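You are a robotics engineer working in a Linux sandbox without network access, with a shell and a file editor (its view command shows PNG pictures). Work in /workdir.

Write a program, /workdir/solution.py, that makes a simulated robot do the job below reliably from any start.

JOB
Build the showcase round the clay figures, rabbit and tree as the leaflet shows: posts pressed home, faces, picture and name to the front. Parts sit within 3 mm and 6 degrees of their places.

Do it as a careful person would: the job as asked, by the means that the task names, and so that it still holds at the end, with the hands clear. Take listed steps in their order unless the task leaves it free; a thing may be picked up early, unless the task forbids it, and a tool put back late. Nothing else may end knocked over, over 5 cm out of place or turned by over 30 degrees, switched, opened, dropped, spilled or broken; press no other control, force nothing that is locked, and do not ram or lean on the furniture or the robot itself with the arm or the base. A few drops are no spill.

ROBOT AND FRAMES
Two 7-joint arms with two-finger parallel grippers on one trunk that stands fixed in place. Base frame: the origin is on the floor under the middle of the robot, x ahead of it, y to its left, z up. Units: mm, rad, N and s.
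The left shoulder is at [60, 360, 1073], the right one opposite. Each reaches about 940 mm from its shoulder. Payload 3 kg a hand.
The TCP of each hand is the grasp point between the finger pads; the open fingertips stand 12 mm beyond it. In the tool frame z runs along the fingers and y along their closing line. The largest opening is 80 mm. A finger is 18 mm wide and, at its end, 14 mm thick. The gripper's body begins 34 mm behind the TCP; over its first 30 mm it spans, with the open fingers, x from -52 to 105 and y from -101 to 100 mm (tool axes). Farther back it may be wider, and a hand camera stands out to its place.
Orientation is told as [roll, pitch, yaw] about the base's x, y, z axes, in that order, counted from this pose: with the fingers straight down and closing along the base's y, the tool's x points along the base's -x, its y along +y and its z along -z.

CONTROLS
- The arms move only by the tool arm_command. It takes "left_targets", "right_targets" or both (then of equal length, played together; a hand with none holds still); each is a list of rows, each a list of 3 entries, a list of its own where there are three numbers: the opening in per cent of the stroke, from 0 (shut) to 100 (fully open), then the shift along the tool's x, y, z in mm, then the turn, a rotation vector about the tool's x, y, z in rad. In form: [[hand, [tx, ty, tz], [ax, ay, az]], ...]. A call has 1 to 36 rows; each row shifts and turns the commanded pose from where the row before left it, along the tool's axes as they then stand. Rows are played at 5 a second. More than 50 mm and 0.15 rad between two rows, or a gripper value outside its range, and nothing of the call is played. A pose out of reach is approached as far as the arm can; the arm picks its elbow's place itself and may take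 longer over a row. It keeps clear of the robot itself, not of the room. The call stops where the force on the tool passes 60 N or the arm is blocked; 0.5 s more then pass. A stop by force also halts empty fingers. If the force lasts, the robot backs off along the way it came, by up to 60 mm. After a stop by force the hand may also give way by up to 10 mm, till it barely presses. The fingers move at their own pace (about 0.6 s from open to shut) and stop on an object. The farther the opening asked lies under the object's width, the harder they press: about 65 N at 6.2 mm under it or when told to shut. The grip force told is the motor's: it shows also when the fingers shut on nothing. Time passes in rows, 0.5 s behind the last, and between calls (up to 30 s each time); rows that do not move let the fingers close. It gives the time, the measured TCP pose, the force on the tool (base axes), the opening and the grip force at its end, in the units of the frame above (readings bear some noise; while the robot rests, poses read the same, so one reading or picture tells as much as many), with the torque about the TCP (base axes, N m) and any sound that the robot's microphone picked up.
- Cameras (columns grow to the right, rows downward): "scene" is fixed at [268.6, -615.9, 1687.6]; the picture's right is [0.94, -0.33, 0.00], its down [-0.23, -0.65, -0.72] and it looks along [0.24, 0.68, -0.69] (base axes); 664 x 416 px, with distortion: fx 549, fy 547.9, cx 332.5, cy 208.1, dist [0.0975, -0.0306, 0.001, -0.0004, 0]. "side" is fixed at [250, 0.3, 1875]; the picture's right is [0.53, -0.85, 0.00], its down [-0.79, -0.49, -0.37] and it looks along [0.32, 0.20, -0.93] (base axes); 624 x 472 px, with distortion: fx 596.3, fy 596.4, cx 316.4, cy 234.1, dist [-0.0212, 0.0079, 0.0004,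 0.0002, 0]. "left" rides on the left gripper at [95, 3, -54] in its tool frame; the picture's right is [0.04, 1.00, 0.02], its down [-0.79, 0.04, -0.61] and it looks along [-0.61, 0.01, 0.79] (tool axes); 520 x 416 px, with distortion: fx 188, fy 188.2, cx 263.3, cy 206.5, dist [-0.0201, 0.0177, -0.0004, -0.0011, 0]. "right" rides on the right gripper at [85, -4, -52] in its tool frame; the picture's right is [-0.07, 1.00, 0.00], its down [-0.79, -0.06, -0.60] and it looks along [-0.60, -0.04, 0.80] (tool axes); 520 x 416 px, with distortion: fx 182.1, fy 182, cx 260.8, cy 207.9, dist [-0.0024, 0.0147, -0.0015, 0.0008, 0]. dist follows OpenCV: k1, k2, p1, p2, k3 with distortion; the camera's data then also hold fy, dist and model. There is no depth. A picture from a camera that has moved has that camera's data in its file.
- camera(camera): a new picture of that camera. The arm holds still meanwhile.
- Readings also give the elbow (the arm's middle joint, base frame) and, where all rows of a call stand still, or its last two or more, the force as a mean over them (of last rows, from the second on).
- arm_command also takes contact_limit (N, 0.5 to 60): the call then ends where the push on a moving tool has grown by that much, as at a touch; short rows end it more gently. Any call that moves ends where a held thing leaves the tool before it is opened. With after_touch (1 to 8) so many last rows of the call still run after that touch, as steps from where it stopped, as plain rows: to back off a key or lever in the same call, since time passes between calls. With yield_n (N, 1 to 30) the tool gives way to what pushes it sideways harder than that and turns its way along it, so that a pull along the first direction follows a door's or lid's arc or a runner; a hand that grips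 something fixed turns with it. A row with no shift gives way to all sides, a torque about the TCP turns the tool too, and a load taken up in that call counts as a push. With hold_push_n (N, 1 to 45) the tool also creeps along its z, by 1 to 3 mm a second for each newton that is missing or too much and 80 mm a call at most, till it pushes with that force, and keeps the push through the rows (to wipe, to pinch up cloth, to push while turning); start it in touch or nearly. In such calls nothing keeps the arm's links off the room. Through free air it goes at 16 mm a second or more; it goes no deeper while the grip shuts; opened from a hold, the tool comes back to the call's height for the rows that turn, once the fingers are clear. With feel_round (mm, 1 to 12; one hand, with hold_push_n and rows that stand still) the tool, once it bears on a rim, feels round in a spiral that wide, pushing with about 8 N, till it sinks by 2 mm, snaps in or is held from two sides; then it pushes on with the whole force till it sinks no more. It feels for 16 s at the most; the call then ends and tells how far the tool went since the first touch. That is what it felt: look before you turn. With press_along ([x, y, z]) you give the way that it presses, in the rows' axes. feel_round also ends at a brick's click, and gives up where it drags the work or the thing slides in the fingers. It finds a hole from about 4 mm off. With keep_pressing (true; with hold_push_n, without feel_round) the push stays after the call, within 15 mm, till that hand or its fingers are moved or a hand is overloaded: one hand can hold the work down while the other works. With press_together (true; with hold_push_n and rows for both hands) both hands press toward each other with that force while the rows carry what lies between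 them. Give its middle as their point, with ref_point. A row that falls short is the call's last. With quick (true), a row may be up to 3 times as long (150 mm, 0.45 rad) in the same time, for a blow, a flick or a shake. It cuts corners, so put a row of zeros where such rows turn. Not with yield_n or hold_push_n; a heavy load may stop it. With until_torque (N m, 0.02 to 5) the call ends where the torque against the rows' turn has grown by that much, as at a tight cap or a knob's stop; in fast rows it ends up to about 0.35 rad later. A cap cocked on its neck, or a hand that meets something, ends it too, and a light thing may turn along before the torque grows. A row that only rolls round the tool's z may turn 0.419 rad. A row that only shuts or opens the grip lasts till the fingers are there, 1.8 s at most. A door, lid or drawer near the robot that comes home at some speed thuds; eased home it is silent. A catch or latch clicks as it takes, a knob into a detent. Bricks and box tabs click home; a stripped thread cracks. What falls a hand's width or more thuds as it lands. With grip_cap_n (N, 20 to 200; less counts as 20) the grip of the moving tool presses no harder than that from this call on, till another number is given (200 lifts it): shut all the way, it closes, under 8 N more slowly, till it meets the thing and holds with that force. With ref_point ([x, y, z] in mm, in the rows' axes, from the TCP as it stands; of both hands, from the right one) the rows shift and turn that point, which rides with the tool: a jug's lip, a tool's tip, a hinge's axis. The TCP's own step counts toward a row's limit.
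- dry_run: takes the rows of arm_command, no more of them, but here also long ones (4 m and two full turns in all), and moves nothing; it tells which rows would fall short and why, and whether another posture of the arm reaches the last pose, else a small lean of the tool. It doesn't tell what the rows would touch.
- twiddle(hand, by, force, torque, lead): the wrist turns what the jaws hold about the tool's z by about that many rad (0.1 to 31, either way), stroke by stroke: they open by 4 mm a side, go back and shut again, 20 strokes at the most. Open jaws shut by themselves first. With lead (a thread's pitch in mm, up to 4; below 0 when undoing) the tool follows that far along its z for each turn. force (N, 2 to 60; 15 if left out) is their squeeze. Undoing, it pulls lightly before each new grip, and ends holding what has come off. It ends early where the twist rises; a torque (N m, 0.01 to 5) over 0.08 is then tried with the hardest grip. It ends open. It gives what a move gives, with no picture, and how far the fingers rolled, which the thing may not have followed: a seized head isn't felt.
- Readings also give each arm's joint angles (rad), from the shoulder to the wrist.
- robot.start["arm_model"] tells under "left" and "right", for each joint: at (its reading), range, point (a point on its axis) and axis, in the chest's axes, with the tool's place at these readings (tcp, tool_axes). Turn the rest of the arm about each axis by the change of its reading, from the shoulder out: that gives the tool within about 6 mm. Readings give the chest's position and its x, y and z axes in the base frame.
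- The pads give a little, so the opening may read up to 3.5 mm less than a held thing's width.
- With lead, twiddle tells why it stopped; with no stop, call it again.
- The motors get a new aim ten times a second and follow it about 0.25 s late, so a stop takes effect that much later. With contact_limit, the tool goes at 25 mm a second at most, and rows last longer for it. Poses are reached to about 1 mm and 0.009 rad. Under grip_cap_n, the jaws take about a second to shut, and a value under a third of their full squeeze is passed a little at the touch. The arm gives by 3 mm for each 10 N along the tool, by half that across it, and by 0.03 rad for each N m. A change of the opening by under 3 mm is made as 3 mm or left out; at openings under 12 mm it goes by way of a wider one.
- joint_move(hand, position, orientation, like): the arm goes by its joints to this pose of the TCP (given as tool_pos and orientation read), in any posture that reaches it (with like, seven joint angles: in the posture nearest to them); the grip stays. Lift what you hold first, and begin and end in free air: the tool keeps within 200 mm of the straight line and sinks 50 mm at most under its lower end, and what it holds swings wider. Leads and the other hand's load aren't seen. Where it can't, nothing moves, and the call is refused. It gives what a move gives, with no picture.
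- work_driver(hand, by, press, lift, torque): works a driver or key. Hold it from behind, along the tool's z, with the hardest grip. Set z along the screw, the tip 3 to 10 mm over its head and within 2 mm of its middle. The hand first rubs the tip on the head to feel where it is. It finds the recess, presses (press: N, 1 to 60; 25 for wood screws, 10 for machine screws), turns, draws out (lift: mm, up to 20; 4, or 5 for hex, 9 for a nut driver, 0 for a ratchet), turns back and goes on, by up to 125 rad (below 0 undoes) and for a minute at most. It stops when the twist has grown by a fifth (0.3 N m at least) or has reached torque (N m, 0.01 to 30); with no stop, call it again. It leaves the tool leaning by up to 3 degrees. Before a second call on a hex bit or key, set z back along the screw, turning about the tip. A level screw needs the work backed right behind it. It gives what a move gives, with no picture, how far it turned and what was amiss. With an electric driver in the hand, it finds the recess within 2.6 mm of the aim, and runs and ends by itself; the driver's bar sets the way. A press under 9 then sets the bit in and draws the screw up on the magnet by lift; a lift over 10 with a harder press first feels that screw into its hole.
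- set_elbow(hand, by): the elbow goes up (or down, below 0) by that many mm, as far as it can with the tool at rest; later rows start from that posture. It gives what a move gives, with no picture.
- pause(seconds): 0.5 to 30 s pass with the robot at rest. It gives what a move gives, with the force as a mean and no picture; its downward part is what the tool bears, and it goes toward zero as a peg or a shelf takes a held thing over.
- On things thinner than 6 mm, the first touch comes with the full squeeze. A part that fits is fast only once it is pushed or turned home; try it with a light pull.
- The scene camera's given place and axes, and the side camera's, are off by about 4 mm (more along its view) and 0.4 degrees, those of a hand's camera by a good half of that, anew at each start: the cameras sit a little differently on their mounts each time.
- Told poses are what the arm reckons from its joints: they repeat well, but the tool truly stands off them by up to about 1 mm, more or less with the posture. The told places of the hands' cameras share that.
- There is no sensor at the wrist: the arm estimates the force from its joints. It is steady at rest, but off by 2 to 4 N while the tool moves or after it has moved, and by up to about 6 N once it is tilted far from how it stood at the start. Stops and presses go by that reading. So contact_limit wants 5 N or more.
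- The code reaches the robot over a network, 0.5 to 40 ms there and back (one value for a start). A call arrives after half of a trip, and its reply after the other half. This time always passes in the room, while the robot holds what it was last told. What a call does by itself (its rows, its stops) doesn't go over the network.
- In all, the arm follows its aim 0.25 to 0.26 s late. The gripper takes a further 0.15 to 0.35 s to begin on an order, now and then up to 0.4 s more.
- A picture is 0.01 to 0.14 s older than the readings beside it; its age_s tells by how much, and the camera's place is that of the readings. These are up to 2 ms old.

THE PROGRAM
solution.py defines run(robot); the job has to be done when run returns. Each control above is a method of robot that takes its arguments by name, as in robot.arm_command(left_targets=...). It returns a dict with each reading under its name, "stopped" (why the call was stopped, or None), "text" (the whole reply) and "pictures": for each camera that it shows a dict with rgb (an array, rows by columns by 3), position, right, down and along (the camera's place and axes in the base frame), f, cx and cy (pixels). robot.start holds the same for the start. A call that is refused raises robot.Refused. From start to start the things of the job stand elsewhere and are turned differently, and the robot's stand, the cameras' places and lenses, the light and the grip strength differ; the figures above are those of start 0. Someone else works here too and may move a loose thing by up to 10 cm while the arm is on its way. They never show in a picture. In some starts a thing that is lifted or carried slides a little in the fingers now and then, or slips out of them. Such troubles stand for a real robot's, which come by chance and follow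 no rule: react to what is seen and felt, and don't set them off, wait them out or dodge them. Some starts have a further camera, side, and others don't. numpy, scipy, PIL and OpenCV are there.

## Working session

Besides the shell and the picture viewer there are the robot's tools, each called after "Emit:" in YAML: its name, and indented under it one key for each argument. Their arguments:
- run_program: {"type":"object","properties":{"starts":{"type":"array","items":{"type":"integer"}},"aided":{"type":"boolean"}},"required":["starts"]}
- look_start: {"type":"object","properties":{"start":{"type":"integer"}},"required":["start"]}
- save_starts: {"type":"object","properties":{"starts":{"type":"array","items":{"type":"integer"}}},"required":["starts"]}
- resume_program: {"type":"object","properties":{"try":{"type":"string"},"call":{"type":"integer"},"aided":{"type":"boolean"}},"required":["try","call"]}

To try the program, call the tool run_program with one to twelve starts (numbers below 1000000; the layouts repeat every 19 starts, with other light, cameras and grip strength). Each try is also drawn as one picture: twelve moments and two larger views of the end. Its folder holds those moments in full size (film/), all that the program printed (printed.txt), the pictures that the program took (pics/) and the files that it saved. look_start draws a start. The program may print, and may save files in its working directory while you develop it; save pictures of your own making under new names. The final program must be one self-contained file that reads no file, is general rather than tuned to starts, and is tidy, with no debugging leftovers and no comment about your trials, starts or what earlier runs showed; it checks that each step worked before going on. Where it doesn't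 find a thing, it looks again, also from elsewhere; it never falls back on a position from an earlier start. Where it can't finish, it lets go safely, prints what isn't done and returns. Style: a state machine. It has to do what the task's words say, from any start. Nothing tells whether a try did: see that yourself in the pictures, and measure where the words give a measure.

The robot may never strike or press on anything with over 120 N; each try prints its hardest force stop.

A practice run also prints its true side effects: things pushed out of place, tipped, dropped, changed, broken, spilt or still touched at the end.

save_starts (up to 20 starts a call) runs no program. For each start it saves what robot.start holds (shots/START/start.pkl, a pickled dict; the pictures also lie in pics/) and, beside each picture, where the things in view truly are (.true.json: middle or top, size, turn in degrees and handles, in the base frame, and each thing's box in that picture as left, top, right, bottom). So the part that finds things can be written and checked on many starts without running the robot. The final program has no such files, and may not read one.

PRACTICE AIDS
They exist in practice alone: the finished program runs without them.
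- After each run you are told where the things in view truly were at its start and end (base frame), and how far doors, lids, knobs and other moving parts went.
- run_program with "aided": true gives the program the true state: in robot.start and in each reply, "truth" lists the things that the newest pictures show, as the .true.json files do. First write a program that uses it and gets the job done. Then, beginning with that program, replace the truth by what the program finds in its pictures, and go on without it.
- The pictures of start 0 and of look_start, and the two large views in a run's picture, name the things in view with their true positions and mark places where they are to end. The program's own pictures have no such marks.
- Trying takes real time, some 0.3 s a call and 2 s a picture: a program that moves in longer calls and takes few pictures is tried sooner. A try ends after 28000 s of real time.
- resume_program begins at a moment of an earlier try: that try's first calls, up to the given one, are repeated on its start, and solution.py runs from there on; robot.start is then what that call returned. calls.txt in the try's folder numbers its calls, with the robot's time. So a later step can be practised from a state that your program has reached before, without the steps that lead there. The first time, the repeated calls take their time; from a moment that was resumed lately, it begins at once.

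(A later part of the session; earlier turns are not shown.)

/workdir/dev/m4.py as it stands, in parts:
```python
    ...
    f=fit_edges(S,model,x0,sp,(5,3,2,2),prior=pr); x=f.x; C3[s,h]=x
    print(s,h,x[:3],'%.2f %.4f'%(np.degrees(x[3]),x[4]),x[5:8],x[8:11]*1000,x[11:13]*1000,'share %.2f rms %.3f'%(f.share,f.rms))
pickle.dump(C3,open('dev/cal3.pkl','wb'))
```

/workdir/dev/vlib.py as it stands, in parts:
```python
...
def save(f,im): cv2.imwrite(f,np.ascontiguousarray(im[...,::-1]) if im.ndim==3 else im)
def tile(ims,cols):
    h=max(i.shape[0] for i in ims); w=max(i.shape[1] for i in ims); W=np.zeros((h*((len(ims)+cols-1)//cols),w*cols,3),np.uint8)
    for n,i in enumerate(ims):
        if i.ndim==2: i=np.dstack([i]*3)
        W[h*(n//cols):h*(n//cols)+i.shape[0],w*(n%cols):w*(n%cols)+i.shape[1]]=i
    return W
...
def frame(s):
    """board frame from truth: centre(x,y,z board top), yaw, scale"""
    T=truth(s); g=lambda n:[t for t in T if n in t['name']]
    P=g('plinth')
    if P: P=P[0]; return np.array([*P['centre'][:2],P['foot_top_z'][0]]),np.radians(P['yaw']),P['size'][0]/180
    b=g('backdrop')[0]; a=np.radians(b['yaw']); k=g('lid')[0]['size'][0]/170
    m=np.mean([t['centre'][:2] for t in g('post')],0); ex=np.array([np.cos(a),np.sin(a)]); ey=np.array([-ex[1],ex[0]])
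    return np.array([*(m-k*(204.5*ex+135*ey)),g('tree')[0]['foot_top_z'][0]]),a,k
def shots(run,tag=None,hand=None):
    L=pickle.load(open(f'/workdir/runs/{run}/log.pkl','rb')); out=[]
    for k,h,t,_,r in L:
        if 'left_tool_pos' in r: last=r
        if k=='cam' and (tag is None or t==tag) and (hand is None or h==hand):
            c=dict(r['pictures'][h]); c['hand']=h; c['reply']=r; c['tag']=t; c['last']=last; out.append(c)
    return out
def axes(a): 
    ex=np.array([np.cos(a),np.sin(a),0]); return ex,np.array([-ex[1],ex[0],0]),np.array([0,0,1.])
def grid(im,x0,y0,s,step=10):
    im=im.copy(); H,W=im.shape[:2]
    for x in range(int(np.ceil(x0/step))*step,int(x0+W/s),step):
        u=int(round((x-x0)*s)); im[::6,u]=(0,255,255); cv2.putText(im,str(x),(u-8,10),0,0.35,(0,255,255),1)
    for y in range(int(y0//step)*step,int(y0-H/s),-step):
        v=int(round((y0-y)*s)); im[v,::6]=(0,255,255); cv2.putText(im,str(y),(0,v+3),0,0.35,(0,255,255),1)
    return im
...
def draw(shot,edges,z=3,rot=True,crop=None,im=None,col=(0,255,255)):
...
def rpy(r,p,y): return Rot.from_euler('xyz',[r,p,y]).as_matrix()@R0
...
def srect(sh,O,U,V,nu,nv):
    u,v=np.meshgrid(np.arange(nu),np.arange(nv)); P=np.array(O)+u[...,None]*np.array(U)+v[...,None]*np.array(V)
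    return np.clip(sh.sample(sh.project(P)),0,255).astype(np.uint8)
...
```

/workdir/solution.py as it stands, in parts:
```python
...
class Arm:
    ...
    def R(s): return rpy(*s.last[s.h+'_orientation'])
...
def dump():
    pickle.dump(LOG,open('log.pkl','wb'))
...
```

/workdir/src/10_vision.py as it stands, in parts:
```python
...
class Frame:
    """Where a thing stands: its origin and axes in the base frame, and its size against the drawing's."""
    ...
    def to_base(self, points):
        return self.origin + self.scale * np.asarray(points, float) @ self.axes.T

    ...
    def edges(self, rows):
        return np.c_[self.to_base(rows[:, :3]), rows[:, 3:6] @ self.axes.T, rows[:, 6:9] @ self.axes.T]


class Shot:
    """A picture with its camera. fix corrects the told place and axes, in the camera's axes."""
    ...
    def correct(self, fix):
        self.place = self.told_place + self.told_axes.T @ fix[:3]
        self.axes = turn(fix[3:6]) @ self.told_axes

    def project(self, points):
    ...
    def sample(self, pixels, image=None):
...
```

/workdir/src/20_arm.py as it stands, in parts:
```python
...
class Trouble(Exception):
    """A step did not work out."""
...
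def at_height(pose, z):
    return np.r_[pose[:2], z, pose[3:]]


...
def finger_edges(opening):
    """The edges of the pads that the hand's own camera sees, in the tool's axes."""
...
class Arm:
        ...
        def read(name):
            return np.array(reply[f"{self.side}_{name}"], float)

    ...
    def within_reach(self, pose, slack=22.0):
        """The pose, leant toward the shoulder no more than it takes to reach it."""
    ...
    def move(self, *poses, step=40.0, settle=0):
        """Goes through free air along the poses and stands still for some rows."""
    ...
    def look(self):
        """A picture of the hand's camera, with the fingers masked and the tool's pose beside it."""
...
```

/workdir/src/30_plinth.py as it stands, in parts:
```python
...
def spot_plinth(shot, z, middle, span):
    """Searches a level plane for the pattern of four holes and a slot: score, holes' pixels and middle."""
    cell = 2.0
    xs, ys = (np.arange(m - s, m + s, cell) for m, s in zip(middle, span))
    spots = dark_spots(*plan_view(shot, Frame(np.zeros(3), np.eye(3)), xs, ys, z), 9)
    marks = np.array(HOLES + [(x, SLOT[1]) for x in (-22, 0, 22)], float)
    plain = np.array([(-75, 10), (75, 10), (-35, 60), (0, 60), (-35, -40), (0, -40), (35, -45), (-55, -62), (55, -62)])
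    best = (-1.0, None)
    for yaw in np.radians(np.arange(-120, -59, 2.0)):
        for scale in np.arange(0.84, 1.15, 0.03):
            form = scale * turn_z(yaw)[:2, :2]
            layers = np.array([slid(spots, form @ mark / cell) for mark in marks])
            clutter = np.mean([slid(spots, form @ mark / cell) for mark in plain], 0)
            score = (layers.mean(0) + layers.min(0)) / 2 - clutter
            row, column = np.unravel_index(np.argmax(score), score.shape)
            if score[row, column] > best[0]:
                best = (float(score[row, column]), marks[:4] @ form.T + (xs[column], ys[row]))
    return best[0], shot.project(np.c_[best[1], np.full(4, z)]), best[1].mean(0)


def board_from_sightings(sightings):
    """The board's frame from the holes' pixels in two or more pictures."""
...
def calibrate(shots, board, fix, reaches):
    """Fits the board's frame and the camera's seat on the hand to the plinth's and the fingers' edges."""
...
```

View /workdir/v/a.png

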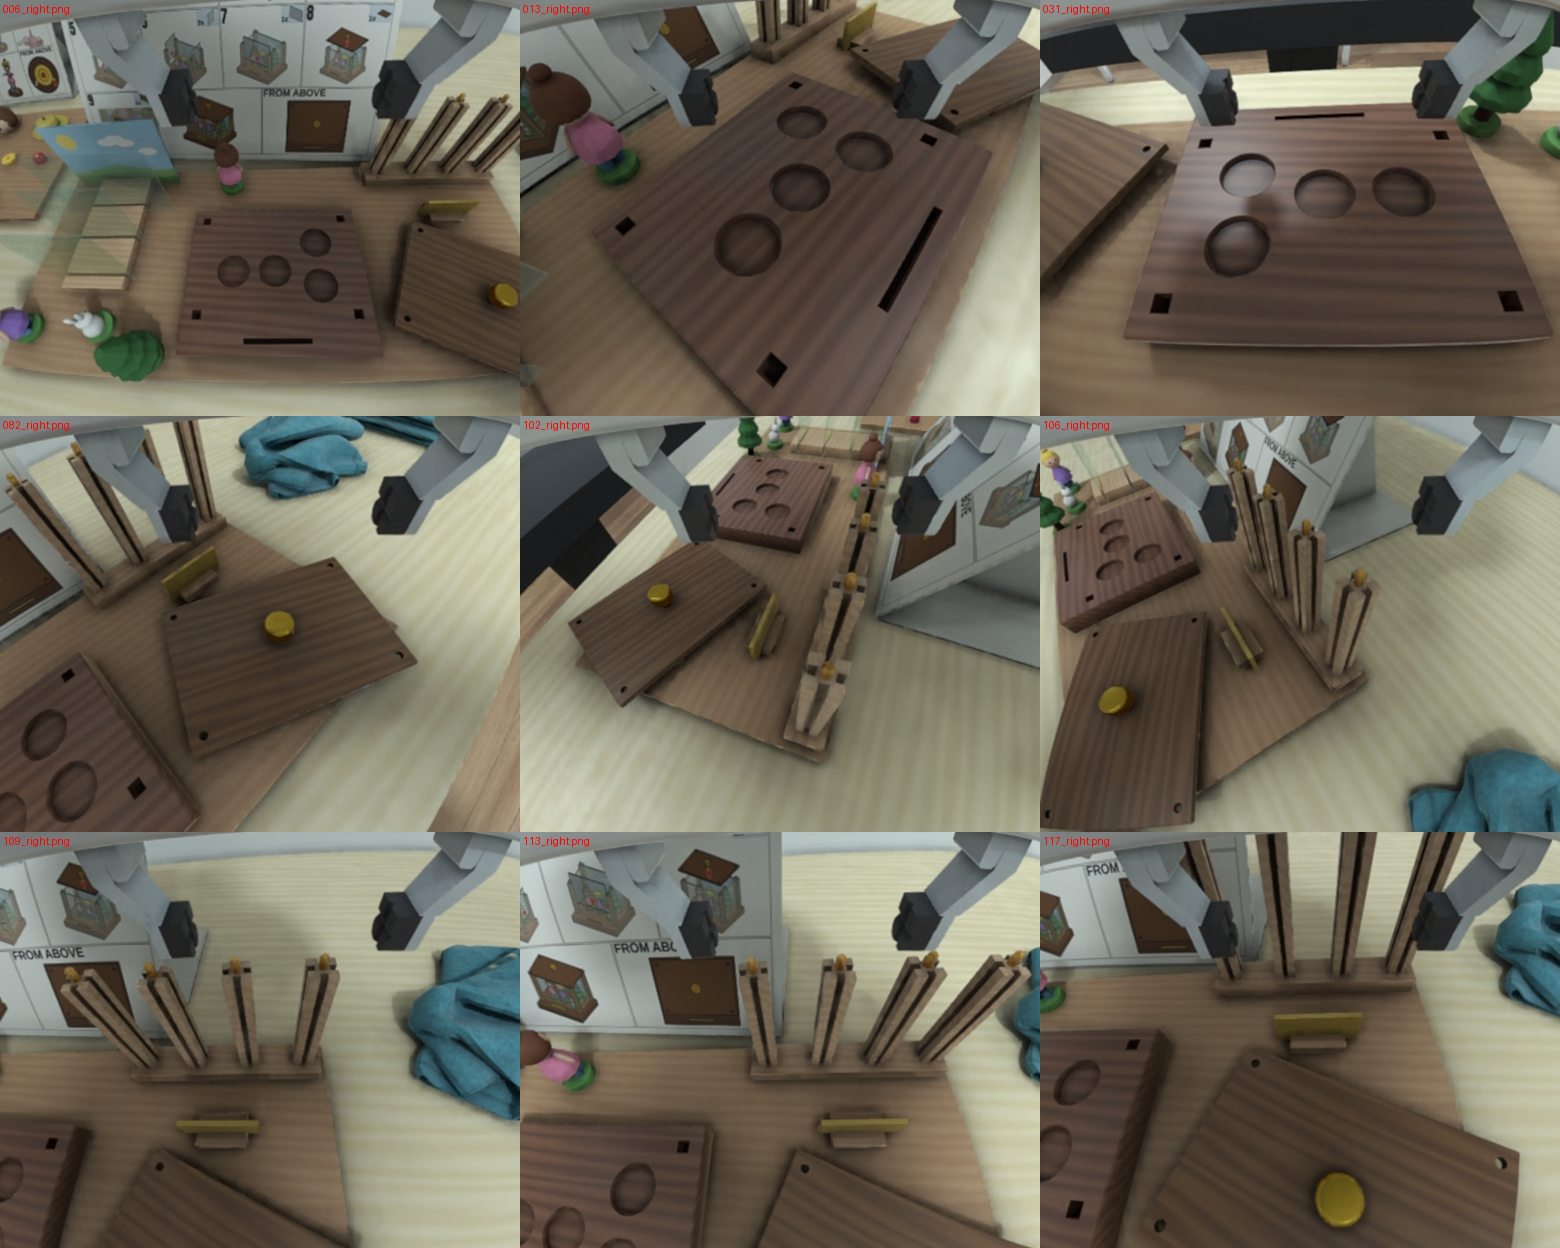

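```bash
cd /workdir && cat > src/40_survey.py <<'EOF'


def sight_plinth(arm, guesses):
    """Looks down from above each guess in turn till two pictures agree on where the plinth is."""
    height = arm.rest[2] - 30
    plane = height - 250
    for guess in guesses:
        sightings = []
        for aside in (30, 110, -40):
            arm.move(arm.within_reach([min(guess[0] - 50, 620), guess[1] + arm.sign * aside, height, 0, 0, 0]), settle=2)
            shot = arm.look()
            score, pixels, place = spot_plinth(shot, plane, guess, (220, 320))
            if score > 0.28:
                sightings.append((shot, pixels))
                guess = place
            if len(sightings) >= 2:
                board = board_from_sightings(sightings[-2:])
                if 0.8 < board.scale < 1.15:
                    yield board, [shot for shot, _ in sightings[-2:]]


def view_pose(arm, board, place, yaw, lean=0.0):
    """A pose with the TCP at a place of the board; yaw 0 looks to the back, lean makes the view flatter."""
    yaw += board.yaw + math.pi / 2
    return arm.within_reach(np.r_[board.to_base(place), yaw, lean * math.sin(yaw), -lean * math.cos(yaw)])


def survey(arm, guesses):
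    """Finds the plinth with this hand's camera and learns how that camera sits on the hand."""
    for board, shots in sight_plinth(arm, guesses):
        board, fix, fit = calibrate(shots, board, np.zeros(6), (6, 4, 2))
        if fit.share < 0.4:
            continue
        views = [((0, 10, 190), 0.0), ((0, 10, 135), 0.0), ((0, 0, 135), -1.3 * arm.sign), ((0, -25, 135), -2.5 * arm.sign)]
        for place, yaw in views:
            arm.fix = fix
            arm.move(view_pose(arm, board, place, yaw), settle=3)
            shots.append(arm.look())
            board, fix, fit = calibrate(shots, board, fix, (5, 3, 2))
            if fit.share < 0.5:
                break
        else:
            arm.fix, arm.board = fix, board
            return fit
    raise Trouble("the plinth was not found")
EOF
python - <<'EOF'
import re
p='/workdir/src/30_plinth.py'; s=open(p).read()
s=s.replace('''its score and the holes' pixels."""''','''score, holes' pixels and middle."""''')
s=s.replace("return best[0], shot.project(np.c_[best[1], np.full(4, z)])","return best[0], shot.project(np.c_[best[1], np.full(4, z)]), best[1].mean(0)")
open(p,'w').write(s)
EOF
cat > build.sh <<'EOF'
#!/bin/bash
# build.sh            -> final program;  build.sh dev/x.py ... -> with logging and extra files
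cd /workdir
if [ $# -eq 0 ]; then cat src/*.py > solution.py; else cat src/*.py "$@" dev/log.py > solution.py; fi
python -m py_compile solution.py && wc -l solution.py
EOF
chmod +x build.sh
cat > dev/log.py <<'EOF'


import pickle, traceback, sys, time
np.set_printoptions(precision=2, suppress=True, linewidth=200)
LOG, SHOTS, NOTES = [], [], {}
class Logged:
    def __init__(s, robot):
        s._r = robot; s.start = robot.start; s.Refused = robot.Refused
    def __getattr__(s, name):
        def call(**kw):
            r = getattr(s._r, name)(**kw); LOG.append((name, kw, dict(r))); return r
        return call
def _fr(f): return None if f is None else (f.origin.copy(), f.axes.copy(), f.scale)
_look = Arm.look
def _logged_look(self, tag=None):
    shot = _look(self)
    names = [f.name for f in traceback.extract_stack()[:-1]]
    SHOTS.append(dict(call=len(LOG) - 1, side=self.side, tag=tag or '/'.join(names[-4:]), fix=self.fix.copy(), tool=_fr(shot.tool), opening=shot.opening,
                      free=np.packbits(shot.free), board=_fr(getattr(self, 'board', None)), plinth=_fr(getattr(self, 'plinth', None)), pose=self.pose.copy()))
    return shot
Arm.look = _logged_look
_run = run
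def run(robot):
    t0 = time.process_time()
    try:
        _run(Logged(robot))
    except Exception:
        traceback.print_exc(file=sys.stdout)
    finally:
        print('cpu %.0f calls %d shots %d' % (time.process_time() - t0, len(LOG), len(SHOTS)))
        pickle.dump(dict(start=dict(robot.start), log=LOG, shots=SHOTS, notes=NOTES), open('log.pkl', 'wb'))
EOF
cat > dev/t2.py <<'EOF'
exec(open('/workdir/dev/vlib.py').read())
import os
for s in sorted(map(int,os.listdir('shots'))):
    st=pickle.load(open(f'shots/{s}/start.pkl','rb')); o=[]
    for h in ('left','right'):
        sh=Shot(st['pictures'][h]); R=rpy(*st[h+'_orientation']); o+=[R.T@(sh.place-st[h+'_tool_pos']), np.degrees(np.arcsin(R.T@sh.axes[2]))[:2].round(), sh.focal[0].round()]
    print(s,*o)
print(pickle.load(open('dev/cal3.pkl','rb')))
EOF
python dev/t2.py; df -h /workdir | tail -1; du -sh runs
```

```text
0 [ 96.     3.18 -54.51] [-38.   0.] 188.0 [ 84.9  -3.7 -51.4] [-37.  -2.] 182.0
1 [ 83.51   2.76 -47.99] [-38.   1.] 229.0 [ 86.5   0.6 -50.4] [-30.   0.] 213.0
2 [ 88.8  -0.8 -49.5] [-35.   0.] 179.0 [ 88.4   -1.12 -54.4 ] [-32.  -3.] 203.0
3 [ 90.4   3.5 -53.1] [-32.   4.] 223.0 [ 84.8   3.3 -52.2] [-34.  -4.] 192.0
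4 [ 92.41  -5.4  -52.92] [-37.  -3.] 208.0 [ 91.8  -1.5 -53.9] [-30.   3.] 232.0
5 [ 91.9   4.1 -51.1] [-39.   2.] 239.0 [ 89.81  -5.12 -48.3 ] [-31.  -3.] 212.0
6 [ 93.15  -0.52 -50.88] [-31.   2.] 223.0 [ 90.1   1.7 -51.1] [-31.   3.] 227.0
7 [ 90.7   3.9 -51.8] [-31.   4.] 185.0 [ 89.4   1.7 -53.8] [-30.  -4.] 259.0
8 [ 92.3    3.2  -52.22] [-36.   1.] 247.0 [ 90.4   5.8 -52.9] [-35.  -1.] 184.0
9 [ 92.9  -2.2 -49.9] [-36.   3.] 256.0 [ 92.7  -2.1 -50.8] [-29.   3.] 216.0
10 [ 89.9   4.1 -49.5] [-32.  -3.] 217.0 [ 90.9   4.9 -53.6] [-31.   4.] 242.0
11 [ 90.91  -3.83 -53.48] [-39.  -1.] 236.0 [ 90.6   5.7 -48.6] [-33.   2.] 188.0
12 [ 89.1    5.9  -49.92] [-32.   0.] 216.0 [ 91.1   1.5 -52.9] [-31.  -3.] 220.0
13 [ 87.1   1.3 -54.3] [-32.  -1.] 218.0 [ 84.9    1.53 -49.7 ] [-30.  -3.] 216.0
14 [ 85.9   5.2 -53. ] [-31.   4.] 188.0 [ 85.6  -3.1 -50.7] [-38.   3.] 224.0
15 [ 91.2  -4.2 -51.9] [-31.   3.] 223.0 [ 88.9   -1.2  -50.98] [-29.   1.] 200.0
16 [ 90.49  -4.77 -52.51] [-32.   4.] 221.0 [ 87.8  -5.6 -49.3] [-35.  -1.] 237.0
17 [ 86.9  -2.  -53. ] [-30.  -2.] 238.0 [ 90.8   1.8 -49.7] [-36.   3.] 213.0
18 [ 95.2  -0.1 -54.4] [-38.   1.] 214.0 [ 90.61   5.12 -51.99] [-38.   3.] 198.0
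19 [ 87.6   2.8 -54.5] [-33.  -3.] 250.0 [ 92.6  -3.5 -54.3] [-35.  -3.] 223.0
20 [ 86.09  -3.27 -52.1 ] [-35.   3.] 241.0 [ 90.2   4.1 -52. ] [-37.  -1.] 197.0
23 [ 87.7  -4.6 -54.2] [-33.   4.] 201.0 [ 88.9   2.9 -48.7] [-31.   1.] 217.0
31 [ 87.4   -3.6  -52.17] [-37.  -1.] 207.0 [ 86.6    1.57 -49.5 ] [-33.   0.] 222.0
38 [ 87.8  -0.1 -48.8] [-35.  -4.] 244.0 [ 82.7  -5.9 -49.3] [-37.  -0.] 204.0
50 [ 86.2  -5.3 -53.3] [-33.   0.] 239.0 [ 92.7   1.9 -50.4] [-35.  -2.] 200.0
1000 [ 88.7    1.18 -50.92] [-39.   2.] 219.0 [ 89.45  -2.4  -49.19] [-32.  -1.] 204.0
5003 [ 92.1   4.1 -51.2] [-29.  -2.] 244.0 [ 89.99   5.98 -52.82] [-37.   0.] 238.0
70001 [ 83.1  -4.1 -48.9] [-33.  -2.] 221.0 [ 91.9  -2.5 -51.3] [-34.   4.] 200.0
123456 [ 84.9  -4.2 -51. ] [-37.  -3.] 224.0 [ 93.4  -1.2 -52.3] [-35.  -3.] 194.0
{(10, 'left'): array([546.26,   6.43, 777.86,  -1.58,   1.  ,  -1.54,   0.13,   1.09,   0.  ,  -0.  ,  -0.  ,   0.  ,   0.  ]), (10, 'right'): array([546.14,   6.3 , 777.87,  -1.58,   1.  ,   3.36,  -0.65,  -5.52,   0.  ,  -0.  ,  -0.  ,  -0.  ,   0.  ]), (1, 'left'): array([538.68,  73.32, 782.87,  -1.65,   1.03,   0.67,   0.57,   2.4 ,   0.  ,  -0.  ,   0.  ,   0.  ,   0.  ]), (1, 'right'): array([537.6 ,  74.37, 783.38,  -1.66,   1.02,   0.85,   0.06,   4.24,   0.  ,   0.01,  -0.01,   0.  ,   0.  ]), (17, 'left'): array([567.66, 114.87, 766.02,  -1.46,   1.  ,  -0.42,   1.43,  -0.29,   0.01,   0.  ,  -0.  ,   0.  ,   0.  ]), (17, 'right'): array([567.65, 115.08, 765.74,  -1.46,   1.  ,   1.02,  -0.48,   1.03,   0.  ,  -0.  ,  -0.  ,   0.  ,   0.  ])}
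/dev/vda        252G  1.7G   80G   3% /
194M	runs
```

```bash
cd /workdir && cat > dev/e3.py <<'EOF'


def run(robot):
    L, R = Arm(robot, 'left'), Arm(robot, 'right')
    for A in (L, R):
        A.move(at_height(A.aim, A.rest[2]), A.rest)
    guesses = [(620, 20), (620, 250), (620, -200)]
    for A in (R, L):
        fit = survey(A, guesses)
        B = A.board
        print(A.side, B.origin, np.degrees(B.yaw), B.scale, A.fix * [1, 1, 1, 1e3, 1e3, 1e3], fit.share, fit.rms, A.reply['time'])
        guesses.insert(0, B.origin[:2])
        if A is R:
            for place, yaw in (((205, 0, 200), 0), ((205, 60, 150), 0.5), ((205, 60, 150), 1.57), ((205, 50, 150), 2.8)):
                try: A.move(view_pose(A, B, place, yaw), settle=2); A.look('right')
                except Trouble as e: print(place, yaw, e)
            A.move(at_height(A.aim, A.rest[2]), A.rest)
    for place, yaw in (((-180, -10, 200), 0), ((-150, 130, 200), 0), ((-195, -40, 140), 0), ((-195, 60, 140), 0), ((-195, 130, 140), 0), ((-195, 100, 135), -1.57), ((-195, 20, 135), -1.57), ((-180, -50, 135), -1.57), ((-195, 20, 135), 1.2), ((-60, 120, 135), 0)):
        try: A.move(view_pose(A, B, place, yaw), settle=2); A.look('left')
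        except Trouble as e: print(place, yaw, e)
    A.move(at_height(A.aim, A.rest[2]), A.rest)
    if abs(B.origin[1] - 52) < 10:
        L.move([450, 130, 1000, 0, 0, 0], settle=2)
        R.move([430, -150, 1080, 1.57, 0.8, 0], settle=2)
        R.move([430, -60, 1080, 1.57, 0.8, 0], settle=2)
        NOTES['hand'] = []
        for p in ([450, 130, 1000, 0, 0, 0], [480, 130, 990, 0, 0, 0], [410, 130, 1000, 0, 0, 0], [440, 150, 980, -1.57, 0, 0], [440, 150, 980, 1.0, 0, 0], [440, 200, 920, 0, 0, 0]):
            L.move(p, settle=2); s = L.look('self'); NOTES['hand'].append(_fr(s.tool)); R.look('hand')
        L.move(L.rest); R.move(R.rest)
EOF
./build.sh dev/e3.py
cat >> dev/vlib.py <<'EOF'

def lastrun(s): return sorted(glob.glob(f'/workdir/runs/*_start{s}'))[-1].split('/')[-1]
class Run:
    def __init__(s,run):
        if isinstance(run,int): run=lastrun(run)
        D=pickle.load(open(f'/workdir/runs/{run}/log.pkl','rb')); s.name=run; s.log=D['log']; s.start=D['start']; s.notes=D['notes']; s.shots=[]
        for d in D['shots']:
            r=s.log[d['call']][2]; sh=Shot(r['pictures'][d['side']],d['fix']); sh.truth=r.get('truth')
            sh.free=np.unpackbits(d['free'])[:sh.free.size].reshape(sh.free.shape); sh.tool=Frame(*d['tool'])
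            for k in ('opening','side','tag','call','pose'): setattr(sh,k,d[k])
            sh.board=d['board'] and Frame(*d['board']); sh.plinth=d['plinth'] and Frame(*d['plinth']); s.shots.append(sh)
    def get(s,tag='',side=None): return [x for x in s.shots if tag in x.tag and side in (None,x.side)]
    def at(s,call): return [x for x in s.shots if x.call==call][0]
def u8(a): return np.clip(a,0,255).astype(np.uint8)
def up(sh): return np.ascontiguousarray(u8(sh.rgb)[::-1,::-1])
def label(im,t): im=np.ascontiguousarray(im); cv2.putText(im,str(t),(3,12),0,0.45,(255,0,0),1); return im
EOF
```

```text
559 solution.py
```

Emit:
run_program:
  starts: [15,16,12,9]
  aided: true

```text
start 15: the program ran to its end; ended at 103 s after 56 calls; force stops 0; side effects: none; picture: runs/005_start15/film.png
truly, at the start (base frame, mm): pink clay figure middle [508.0, 121.0, 785.0], turned 100.0 degrees; purple clay figure middle [675.0, -19.0, 785.0], turned 125.0 degrees; green clay tree middle [519.0, 51.0, 787.0], turned -171.0 degrees; white clay rabbit middle [519.0, 181.0, 770.0], turned 150.0 degrees; painted blue backdrop middle [713.0, 92.0, 798.0], turned -93.0 degrees; wide clear pane middle [667.0, 94.0, 798.0], turned -93.0 degrees; narrow clear pane middle [621.0, 97.0, 798.0], turned -93.0 degrees; narrow clear pane middle [575.0, 99.0, 798.0], turned -93.0 degrees; showcase lid middle [533.0, -305.0, 768.0], turned -80.0 degrees; gold name plate middle [627.0, -314.0, 761.0], turned 87.0 degrees; grooved corner post middle [692.0, -245.0, 809.0], turned -91.0 degrees; grooved corner post middle [689.0, -292.0, 809.0], turned -1.0 degrees; grooved corner post middle [687.0, -339.0, 809.0], turned 87.0 degrees; grooved corner post middle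 [684.0, -386.0, 809.0], turned 87.0 degrees; apple doll arm middle [698.0, 308.0, 754.0], turned -93.0 degrees; red hat flower middle [771.0, 253.0, 750.0], turned -93.0 degrees
truly, at the end (base frame, mm): pink clay figure middle [508.0, 121.0, 785.0], turned 100.0 degrees; purple clay figure middle [675.0, -19.0, 785.0], turned 125.0 degrees; green clay tree middle [519.0, 51.0, 787.0], turned -171.0 degrees; white clay rabbit middle [519.0, 181.0, 770.0], turned 150.0 degrees; painted blue backdrop middle [713.0, 92.0, 798.0], turned -93.0 degrees; wide clear pane middle [667.0, 94.0, 798.0], turned -93.0 degrees; narrow clear pane middle [621.0, 97.0, 798.0], turned -93.0 degrees; narrow clear pane middle [575.0, 99.0, 798.0], turned -93.0 degrees; showcase lid middle [533.0, -305.0, 768.0], turned -80.0 degrees; gold name plate middle [627.0, -314.0, 761.0], turned 87.0 degrees; grooved corner post middle [692.0, -245.0, 809.0], turned -91.0 degrees; grooved corner post middle [689.0, -292.0, 809.0], turned -1.0 degrees; grooved corner post middle [687.0, -339.0, 809.0], turned 87.0 degrees; grooved corner post middle [684.0, -386.0, 809.0], turned 87.0 degrees
right [561.77 -99.78 747.85] -93.14830097507715 1.0235506566719161 [ 0.21  2.46  1.98 -0.54 -0.57  4.21] 0.8644688644688645 0.3105714913573114 27.5
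left [561.59 -99.71 744.3 ] -93.12609714925091 1.0223529099121305 [-0.45  0.82  3.9   2.56  2.06 -0.13] 0.9862637362637363 0.22364684522553577 67.8
cpu 7 calls 56 shots 26

start 16: the program ran to its end; ended at 132 s after 79 calls; force stops 0; side effects: none; picture: runs/005_start16/film.png
truly, at the start (base frame, mm): pink clay figure middle [549.0, 244.0, 802.0], turned -178.0 degrees; purple clay figure middle [752.0, 138.0, 802.0], turned -69.0 degrees; green clay tree middle [546.0, 192.0, 805.0], turned 47.0 degrees; white clay rabbit middle [554.0, 287.0, 787.0], turned 156.0 degrees; painted blue backdrop middle [755.0, 261.0, 815.0], turned -86.0 degrees; wide clear pane middle [709.0, 258.0, 815.0], turned -86.0 degrees; narrow clear pane middle [663.0, 255.0, 815.0], turned -86.0 degrees; narrow clear pane middle [617.0, 252.0, 815.0], turned -86.0 degrees; showcase lid middle [595.0, -157.0, 785.0], turned 95.0 degrees; gold name plate middle [702.0, -146.0, 775.0], turned 90.0 degrees; grooved corner post middle [776.0, -76.0, 826.0], turned 99.0 degrees; grooved corner post middle [779.0, -123.0, 826.0], turned -91.0 degrees; grooved corner post middle [782.0, -170.0, 826.0], turned 10.0 degrees; grooved corner post middle [785.0, -217.0, 826.0], turned 94.0 degrees; oblong showcase plinth middle [628.0, 52.0, 773.0], turned -86.0 degrees; showcase work board middle [659.0, 49.0, 764.0], turned -86.0 degrees
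truly, at the end (base frame, mm): pink clay figure middle [549.0, 244.0, 802.0], turned -178.0 degrees; purple clay figure middle [752.0, 138.0, 802.0], turned -69.0 degrees; green clay tree middle [546.0, 192.0, 805.0], turned 47.0 degrees; white clay rabbit middle [554.0, 287.0, 787.0], turned 156.0 degrees; painted blue backdrop middle [755.0, 261.0, 815.0], turned -86.0 degrees; wide clear pane middle [709.0, 258.0, 815.0], turned -86.0 degrees; narrow clear pane middle [663.0, 255.0, 815.0], turned -86.0 degrees; narrow clear pane middle [617.0, 252.0, 815.0], turned -86.0 degrees; showcase lid middle [595.0, -157.0, 785.0], turned 95.0 degrees; gold name plate middle [702.0, -146.0, 775.0], turned 90.0 degrees; grooved corner post middle [776.0, -76.0, 826.0], turned 99.0 degrees; grooved corner post middle [779.0, -123.0, 826.0], turned -91.0 degrees; grooved corner post middle [782.0, -170.0, 826.0], turned 10.0 degrees; grooved corner post middle [785.0, -217.0, 826.0], turned 94.0 degrees; apple doll arm middle [717.0, 480.0, 770.0], turned -86.0 degrees
right [628.45  52.58 758.1 ] -86.05350317302265 1.0248149159601065 [ 1.05 -0.76 -2.3   3.11 -3.1  -3.2 ] 0.8703703703703703 0.1843239175242686 25.4
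left [627.61  51.91 762.18] -86.28643953874831 1.0216126586236478 [-0.25  2.12  1.45  1.65  0.8   3.4 ] 0.9752747252747253 0.2714374568585795 64.9
cpu 7 calls 79 shots 38

start 12: the program ran to its end; ended at 102 s after 56 calls; force stops 0; side effects: none; picture: runs/005_start12/film.png
truly, at the start (base frame, mm): pink clay figure middle [821.0, -93.0, 793.0], turned -5.0 degrees; purple clay figure middle [691.0, 47.0, 793.0], turned 172.0 degrees; green clay tree middle [676.0, -13.0, 796.0], turned 155.0 degrees; white clay rabbit middle [672.0, 94.0, 779.0], turned -109.0 degrees; painted blue backdrop middle [822.0, 24.0, 805.0], turned -100.0 degrees; wide clear pane middle [864.0, 17.0, 805.0], turned -100.0 degrees; narrow clear pane middle [779.0, 32.0, 805.0], turned -100.0 degrees; narrow clear pane middle [737.0, 40.0, 805.0], turned -100.0 degrees; showcase lid middle [625.0, -343.0, 777.0], turned -80.0 degrees; gold name plate middle [736.0, -347.0, 771.0], turned 80.0 degrees; grooved corner post middle [805.0, -292.0, 816.0], turned -102.0 degrees; grooved corner post middle [797.0, -335.0, 816.0], turned 80.0 degrees; grooved corner post middle [789.0, -378.0, 816.0], turned 80.0 degrees; grooved corner post middle [781.0, -421.0, 816.0], turned 80.0 degrees; apple doll arm middle [887.0, 247.0, 766.0], turned -100.0 degrees; pink doll bodice middle [914.0, 320.0, 770.0], turned -100.0 degrees
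truly, at the end (base frame, mm): pink clay figure middle [821.0, -93.0, 793.0], turned -5.0 degrees; purple clay figure middle [691.0, 47.0, 793.0], turned 172.0 degrees; green clay tree middle [676.0, -13.0, 796.0], turned 155.0 degrees; white clay rabbit middle [672.0, 94.0, 779.0], turned -109.0 degrees; painted blue backdrop middle [822.0, 24.0, 805.0], turned -100.0 degrees; wide clear pane middle [864.0, 17.0, 805.0], turned -100.0 degrees; narrow clear pane middle [779.0, 32.0, 805.0], turned -100.0 degrees; narrow clear pane middle [737.0, 40.0, 805.0], turned -100.0 degrees; showcase lid middle [625.0, -343.0, 777.0], turned -80.0 degrees; gold name plate middle [736.0, -347.0, 771.0], turned 80.0 degrees; grooved corner post middle [805.0, -292.0, 816.0], turned -102.0 degrees; grooved corner post middle [797.0, -335.0, 816.0], turned 80.0 degrees; grooved corner post middle [789.0, -378.0, 816.0], turned 80.0 degrees; grooved corner post middle [781.0, -421.0, 816.0], turned 80.0 degrees
right [ 701.38 -142.83  756.14] -100.45558195477105 0.9482938303343237 [-0.35 -0.26 -3.17  2.88 -1.99  1.53] 0.9853479853479854 0.26064781996012937 26.3
left [ 700.84 -142.3   755.46] -100.44289586568205 0.9499987454262878 [ 1.4   0.28  0.02  2.57 -4.02 -0.96] 0.9413919413919414 0.33564392254674663 66.3
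cpu 7 calls 56 shots 26

start 9: the program ran to its end; ended at 97 s after 56 calls; force stops 0; side effects: none; picture: runs/005_start9/film.png
truly, at the start (base frame, mm): pink clay figure middle [445.0, 333.0, 788.0], turned 170.0 degrees; purple clay figure middle [451.0, 404.0, 788.0], turned 81.0 degrees; green clay tree middle [483.0, 294.0, 790.0], turned 68.0 degrees; white clay rabbit middle [646.0, 299.0, 774.0], turned 21.0 degrees; painted blue backdrop middle [639.0, 390.0, 799.0], turned -77.0 degrees; wide clear pane middle [598.0, 381.0, 799.0], turned -77.0 degrees; narrow clear pane middle [558.0, 371.0, 799.0], turned -77.0 degrees; narrow clear pane middle [517.0, 362.0, 799.0], turned -77.0 degrees; showcase lid middle [573.0, -10.0, 772.0], turned 10.0 degrees; gold name plate middle [666.0, 17.0, 766.0], turned 103.0 degrees; grooved corner post middle [706.0, 92.0, 809.0], turned 103.0 degrees; grooved corner post middle [715.0, 51.0, 809.0], turned 103.0 degrees; grooved corner post middle [725.0, 10.0, 809.0], turned 111.0 degrees; grooved corner post middle [734.0, -32.0, 809.0], turned 103.0 degrees; oblong showcase plinth middle [556.0, 186.0, 761.0], turned -77.0 degrees; showcase work board middle [584.0, 187.0, 753.0], turned -77.0 degrees
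truly, at the end (base frame, mm): pink clay figure middle [445.0, 333.0, 788.0], turned 170.0 degrees; purple clay figure middle [451.0, 404.0, 788.0], turned 81.0 degrees; green clay tree middle [483.0, 294.0, 790.0], turned 68.0 degrees; white clay rabbit middle [646.0, 299.0, 774.0], turned 21.0 degrees; painted blue backdrop middle [639.0, 390.0, 799.0], turned -77.0 degrees; wide clear pane middle [598.0, 381.0, 799.0], turned -77.0 degrees; narrow clear pane middle [558.0, 371.0, 799.0], turned -77.0 degrees; narrow clear pane middle [517.0, 362.0, 799.0], turned -77.0 degrees; showcase lid middle [573.0, -10.0, 772.0], turned 10.0 degrees; gold name plate middle [666.0, 17.0, 766.0], turned 103.0 degrees; grooved corner post middle [706.0, 92.0, 809.0], turned 103.0 degrees; grooved corner post middle [715.0, 51.0, 809.0], turned 103.0 degrees; grooved corner post middle [725.0, 10.0, 809.0], turned 111.0 degrees; grooved corner post middle [734.0, -32.0, 809.0], turned 103.0 degrees; apple doll arm middle [571.0, 617.0, 761.0], turned -77.0 degrees; pink doll bodice middle [566.0, 695.0, 765.0], turned -77.0 degrees
right [555.86 185.64 751.46] -77.01579515255295 0.9215622493200313 [-1.88 -0.52 -2.88 -0.23  0.22 -1.05] 0.9075091575091575 0.26973369356986826 25.0
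left [555.46 185.89 751.08] -76.9412081848585 0.9223396159130773 [-2.2  -1.24 -0.77  1.12 -4.94 -1.3 ] 0.9097605893186004 0.29318912490478055 64.0
cpu 7 calls 56 shots 26
```

```bash
cd /workdir && cat > dev/t3.py <<'EOF'
exec(open('/workdir/dev/vlib.py').read())
ims=[]
for s,h in ((15,'right'),(16,'right'),(9,'right'),(9,'left')):
    R=Run(s); S=R.get('survey',h)
    for sh in (S[3],):
        E=sh.tool.edges(finger_edges(sh.opening)); n=len(E)//2
        ims+=[draw(sh,E[:n],4,crop=18),draw(sh,E[n:],4,crop=18)]
save('v/a.png',tile(ims,4))
R=Run(16); save('v/b.png',tile([up(x) for x in R.get('hand')],3))
EOF
python dev/t3.py
```

```text
(no output)
```

View /workdir/v/a.png

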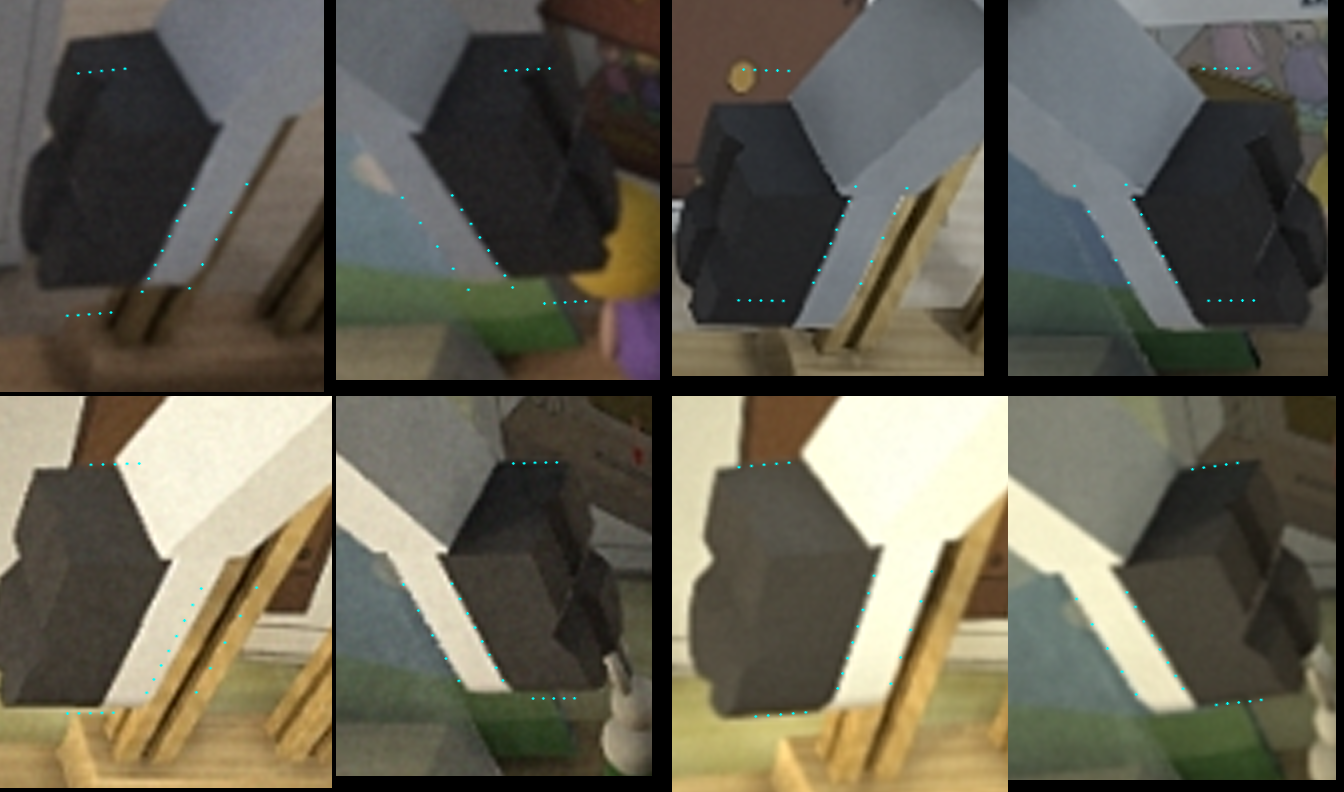

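View /workdir/v/b.png

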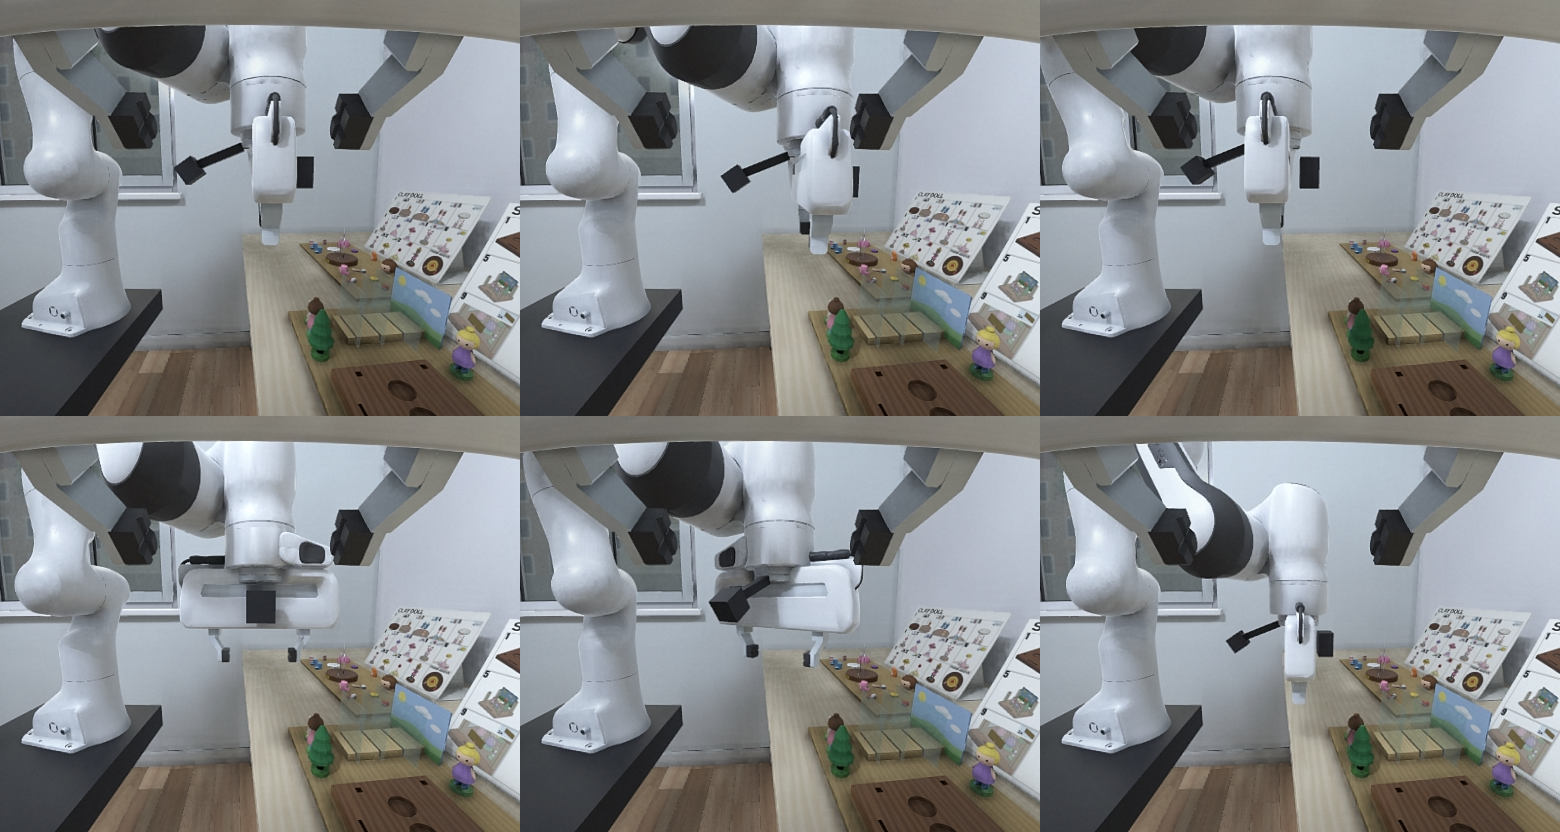

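```bash
cd /workdir && cat > dev/t4.py <<'EOF'
exec(open('/workdir/dev/vlib.py').read())
def camera_shift(shots):
    shifts = np.array(list(itertools.product(np.arange(-7, 7.1, 0.5), np.arange(-7, 7.1, 0.5), np.arange(-10, 10.1, 1.0))))
    score = 0
    for shot in shots:
        shot.correct(np.zeros(6))
        edges = shot.tool.edges(finger_edges(shot.opening))
        light = np.log(cv2.GaussianBlur(shot.rgb.mean(2), (0, 0), 0.7) + 10)
        points = edges[:, :3] - (shifts @ shot.axes)[:, None]
        outside, inside = (shot.sample(shot.project(points + s * edges[:, 6:9]), light) for s in (-0.9, 0.9))
        score = score + np.clip(outside - inside, -0.2, 0.5).mean(1)
    return np.r_[shifts[np.argmax(score)], 0, 0, 0]
import time
for s in (15,16,9,12):
  for h in ('right','left'):
    R=Run(s); S=R.get('survey',h); B=R.get('',h)[-1].board
    t=time.time(); f=camera_shift(S[:2]); t=time.time()-t
    B,f2,fit=calibrate(S,B,f,(6,4,3,2,2))
    print(s,h,f[:3],'%.1f'%t,B.origin,'%.2f %.4f'%(np.degrees(B.yaw),B.scale),f2*[1,1,1,1e3,1e3,1e3],'%.2f %.2f'%(fit.share,fit.rms),frame(s)[0])
    if (s,h)==(16,'right'): F=f2
R=Run(16); S=R.get('hand'); T=[Frame(*t) for t in R.notes['hand']]
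for sh in S: sh.correct(F)
ims=[]
for i in (0,2):
    t=T[i]; ims.append(grid(srect(S[i],t.to_base([120,0,-150]),-t.axes[:,0]/3.5,t.axes[:,2]/3.5,680,600),-120,150,3.5,20))
t=T[3]
for x in (-20,-52): ims.append(grid(srect(S[3],t.to_base([x,-120,-150]),t.axes[:,1]/2.8,t.axes[:,2]/2.8,680,480),-120,150,2.8,20))
save('v/a.png',tile(ims,2))
EOF
python dev/t4.py
```

```text
15 right [0.5 0.  4. ] 0.3 [561.77 -99.78 744.32] -93.12 1.0232 [ 0.02  0.73  5.13 -0.56 -0.64  4.55] 0.97 0.30 [560.97 -99.24 744.  ]
15 left [-1.5  1.   4. ] 0.2 [561.59 -99.71 744.3 ] -93.13 1.0224 [-0.45  0.82  3.9   2.56  2.06 -0.13] 0.99 0.22 [560.97 -99.24 744.  ]
16 right [ 1.5  1.  -6. ] 0.2 [628.45  52.57 761.33] -86.02 1.0246 [ 0.95  1.02 -4.9   3.5  -3.34 -2.64] 0.97 0.21 [628.  52. 761.]
16 left [0. 2. 1.] 0.2 [627.61  51.92 762.18] -86.29 1.0216 [-0.25  2.12  1.45  1.65  0.8   3.41] 0.98 0.27 [628.  52. 761.]
9 right [-1.5 -0.5 -3. ] 0.2 [555.87 185.64 751.45] -77.01 0.9218 [-1.92 -0.57 -2.91 -0.04  0.15 -1.04] 0.91 0.26 [556. 186. 751.]
9 left [-2. -1. -1.] 0.2 [555.46 185.89 751.08] -76.94 0.9223 [-2.2  -1.24 -0.76  1.14 -4.92 -1.32] 0.91 0.29 [556. 186. 751.]
12 right [ 0.  -0.5 -5. ] 0.2 [ 701.39 -142.83  756.14] -100.46 0.9483 [-0.35 -0.26 -3.17  2.88 -1.99  1.52] 0.98 0.26 [ 700.15 -142.24  756.  ]
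12 left [ 2.  0. -1.] 0.2 [ 700.84 -142.3   755.46] -100.44 0.9500 [ 1.4   0.28  0.02  2.57 -4.04 -0.95] 0.94 0.34 [ 700.15 -142.24  756.  ]
```

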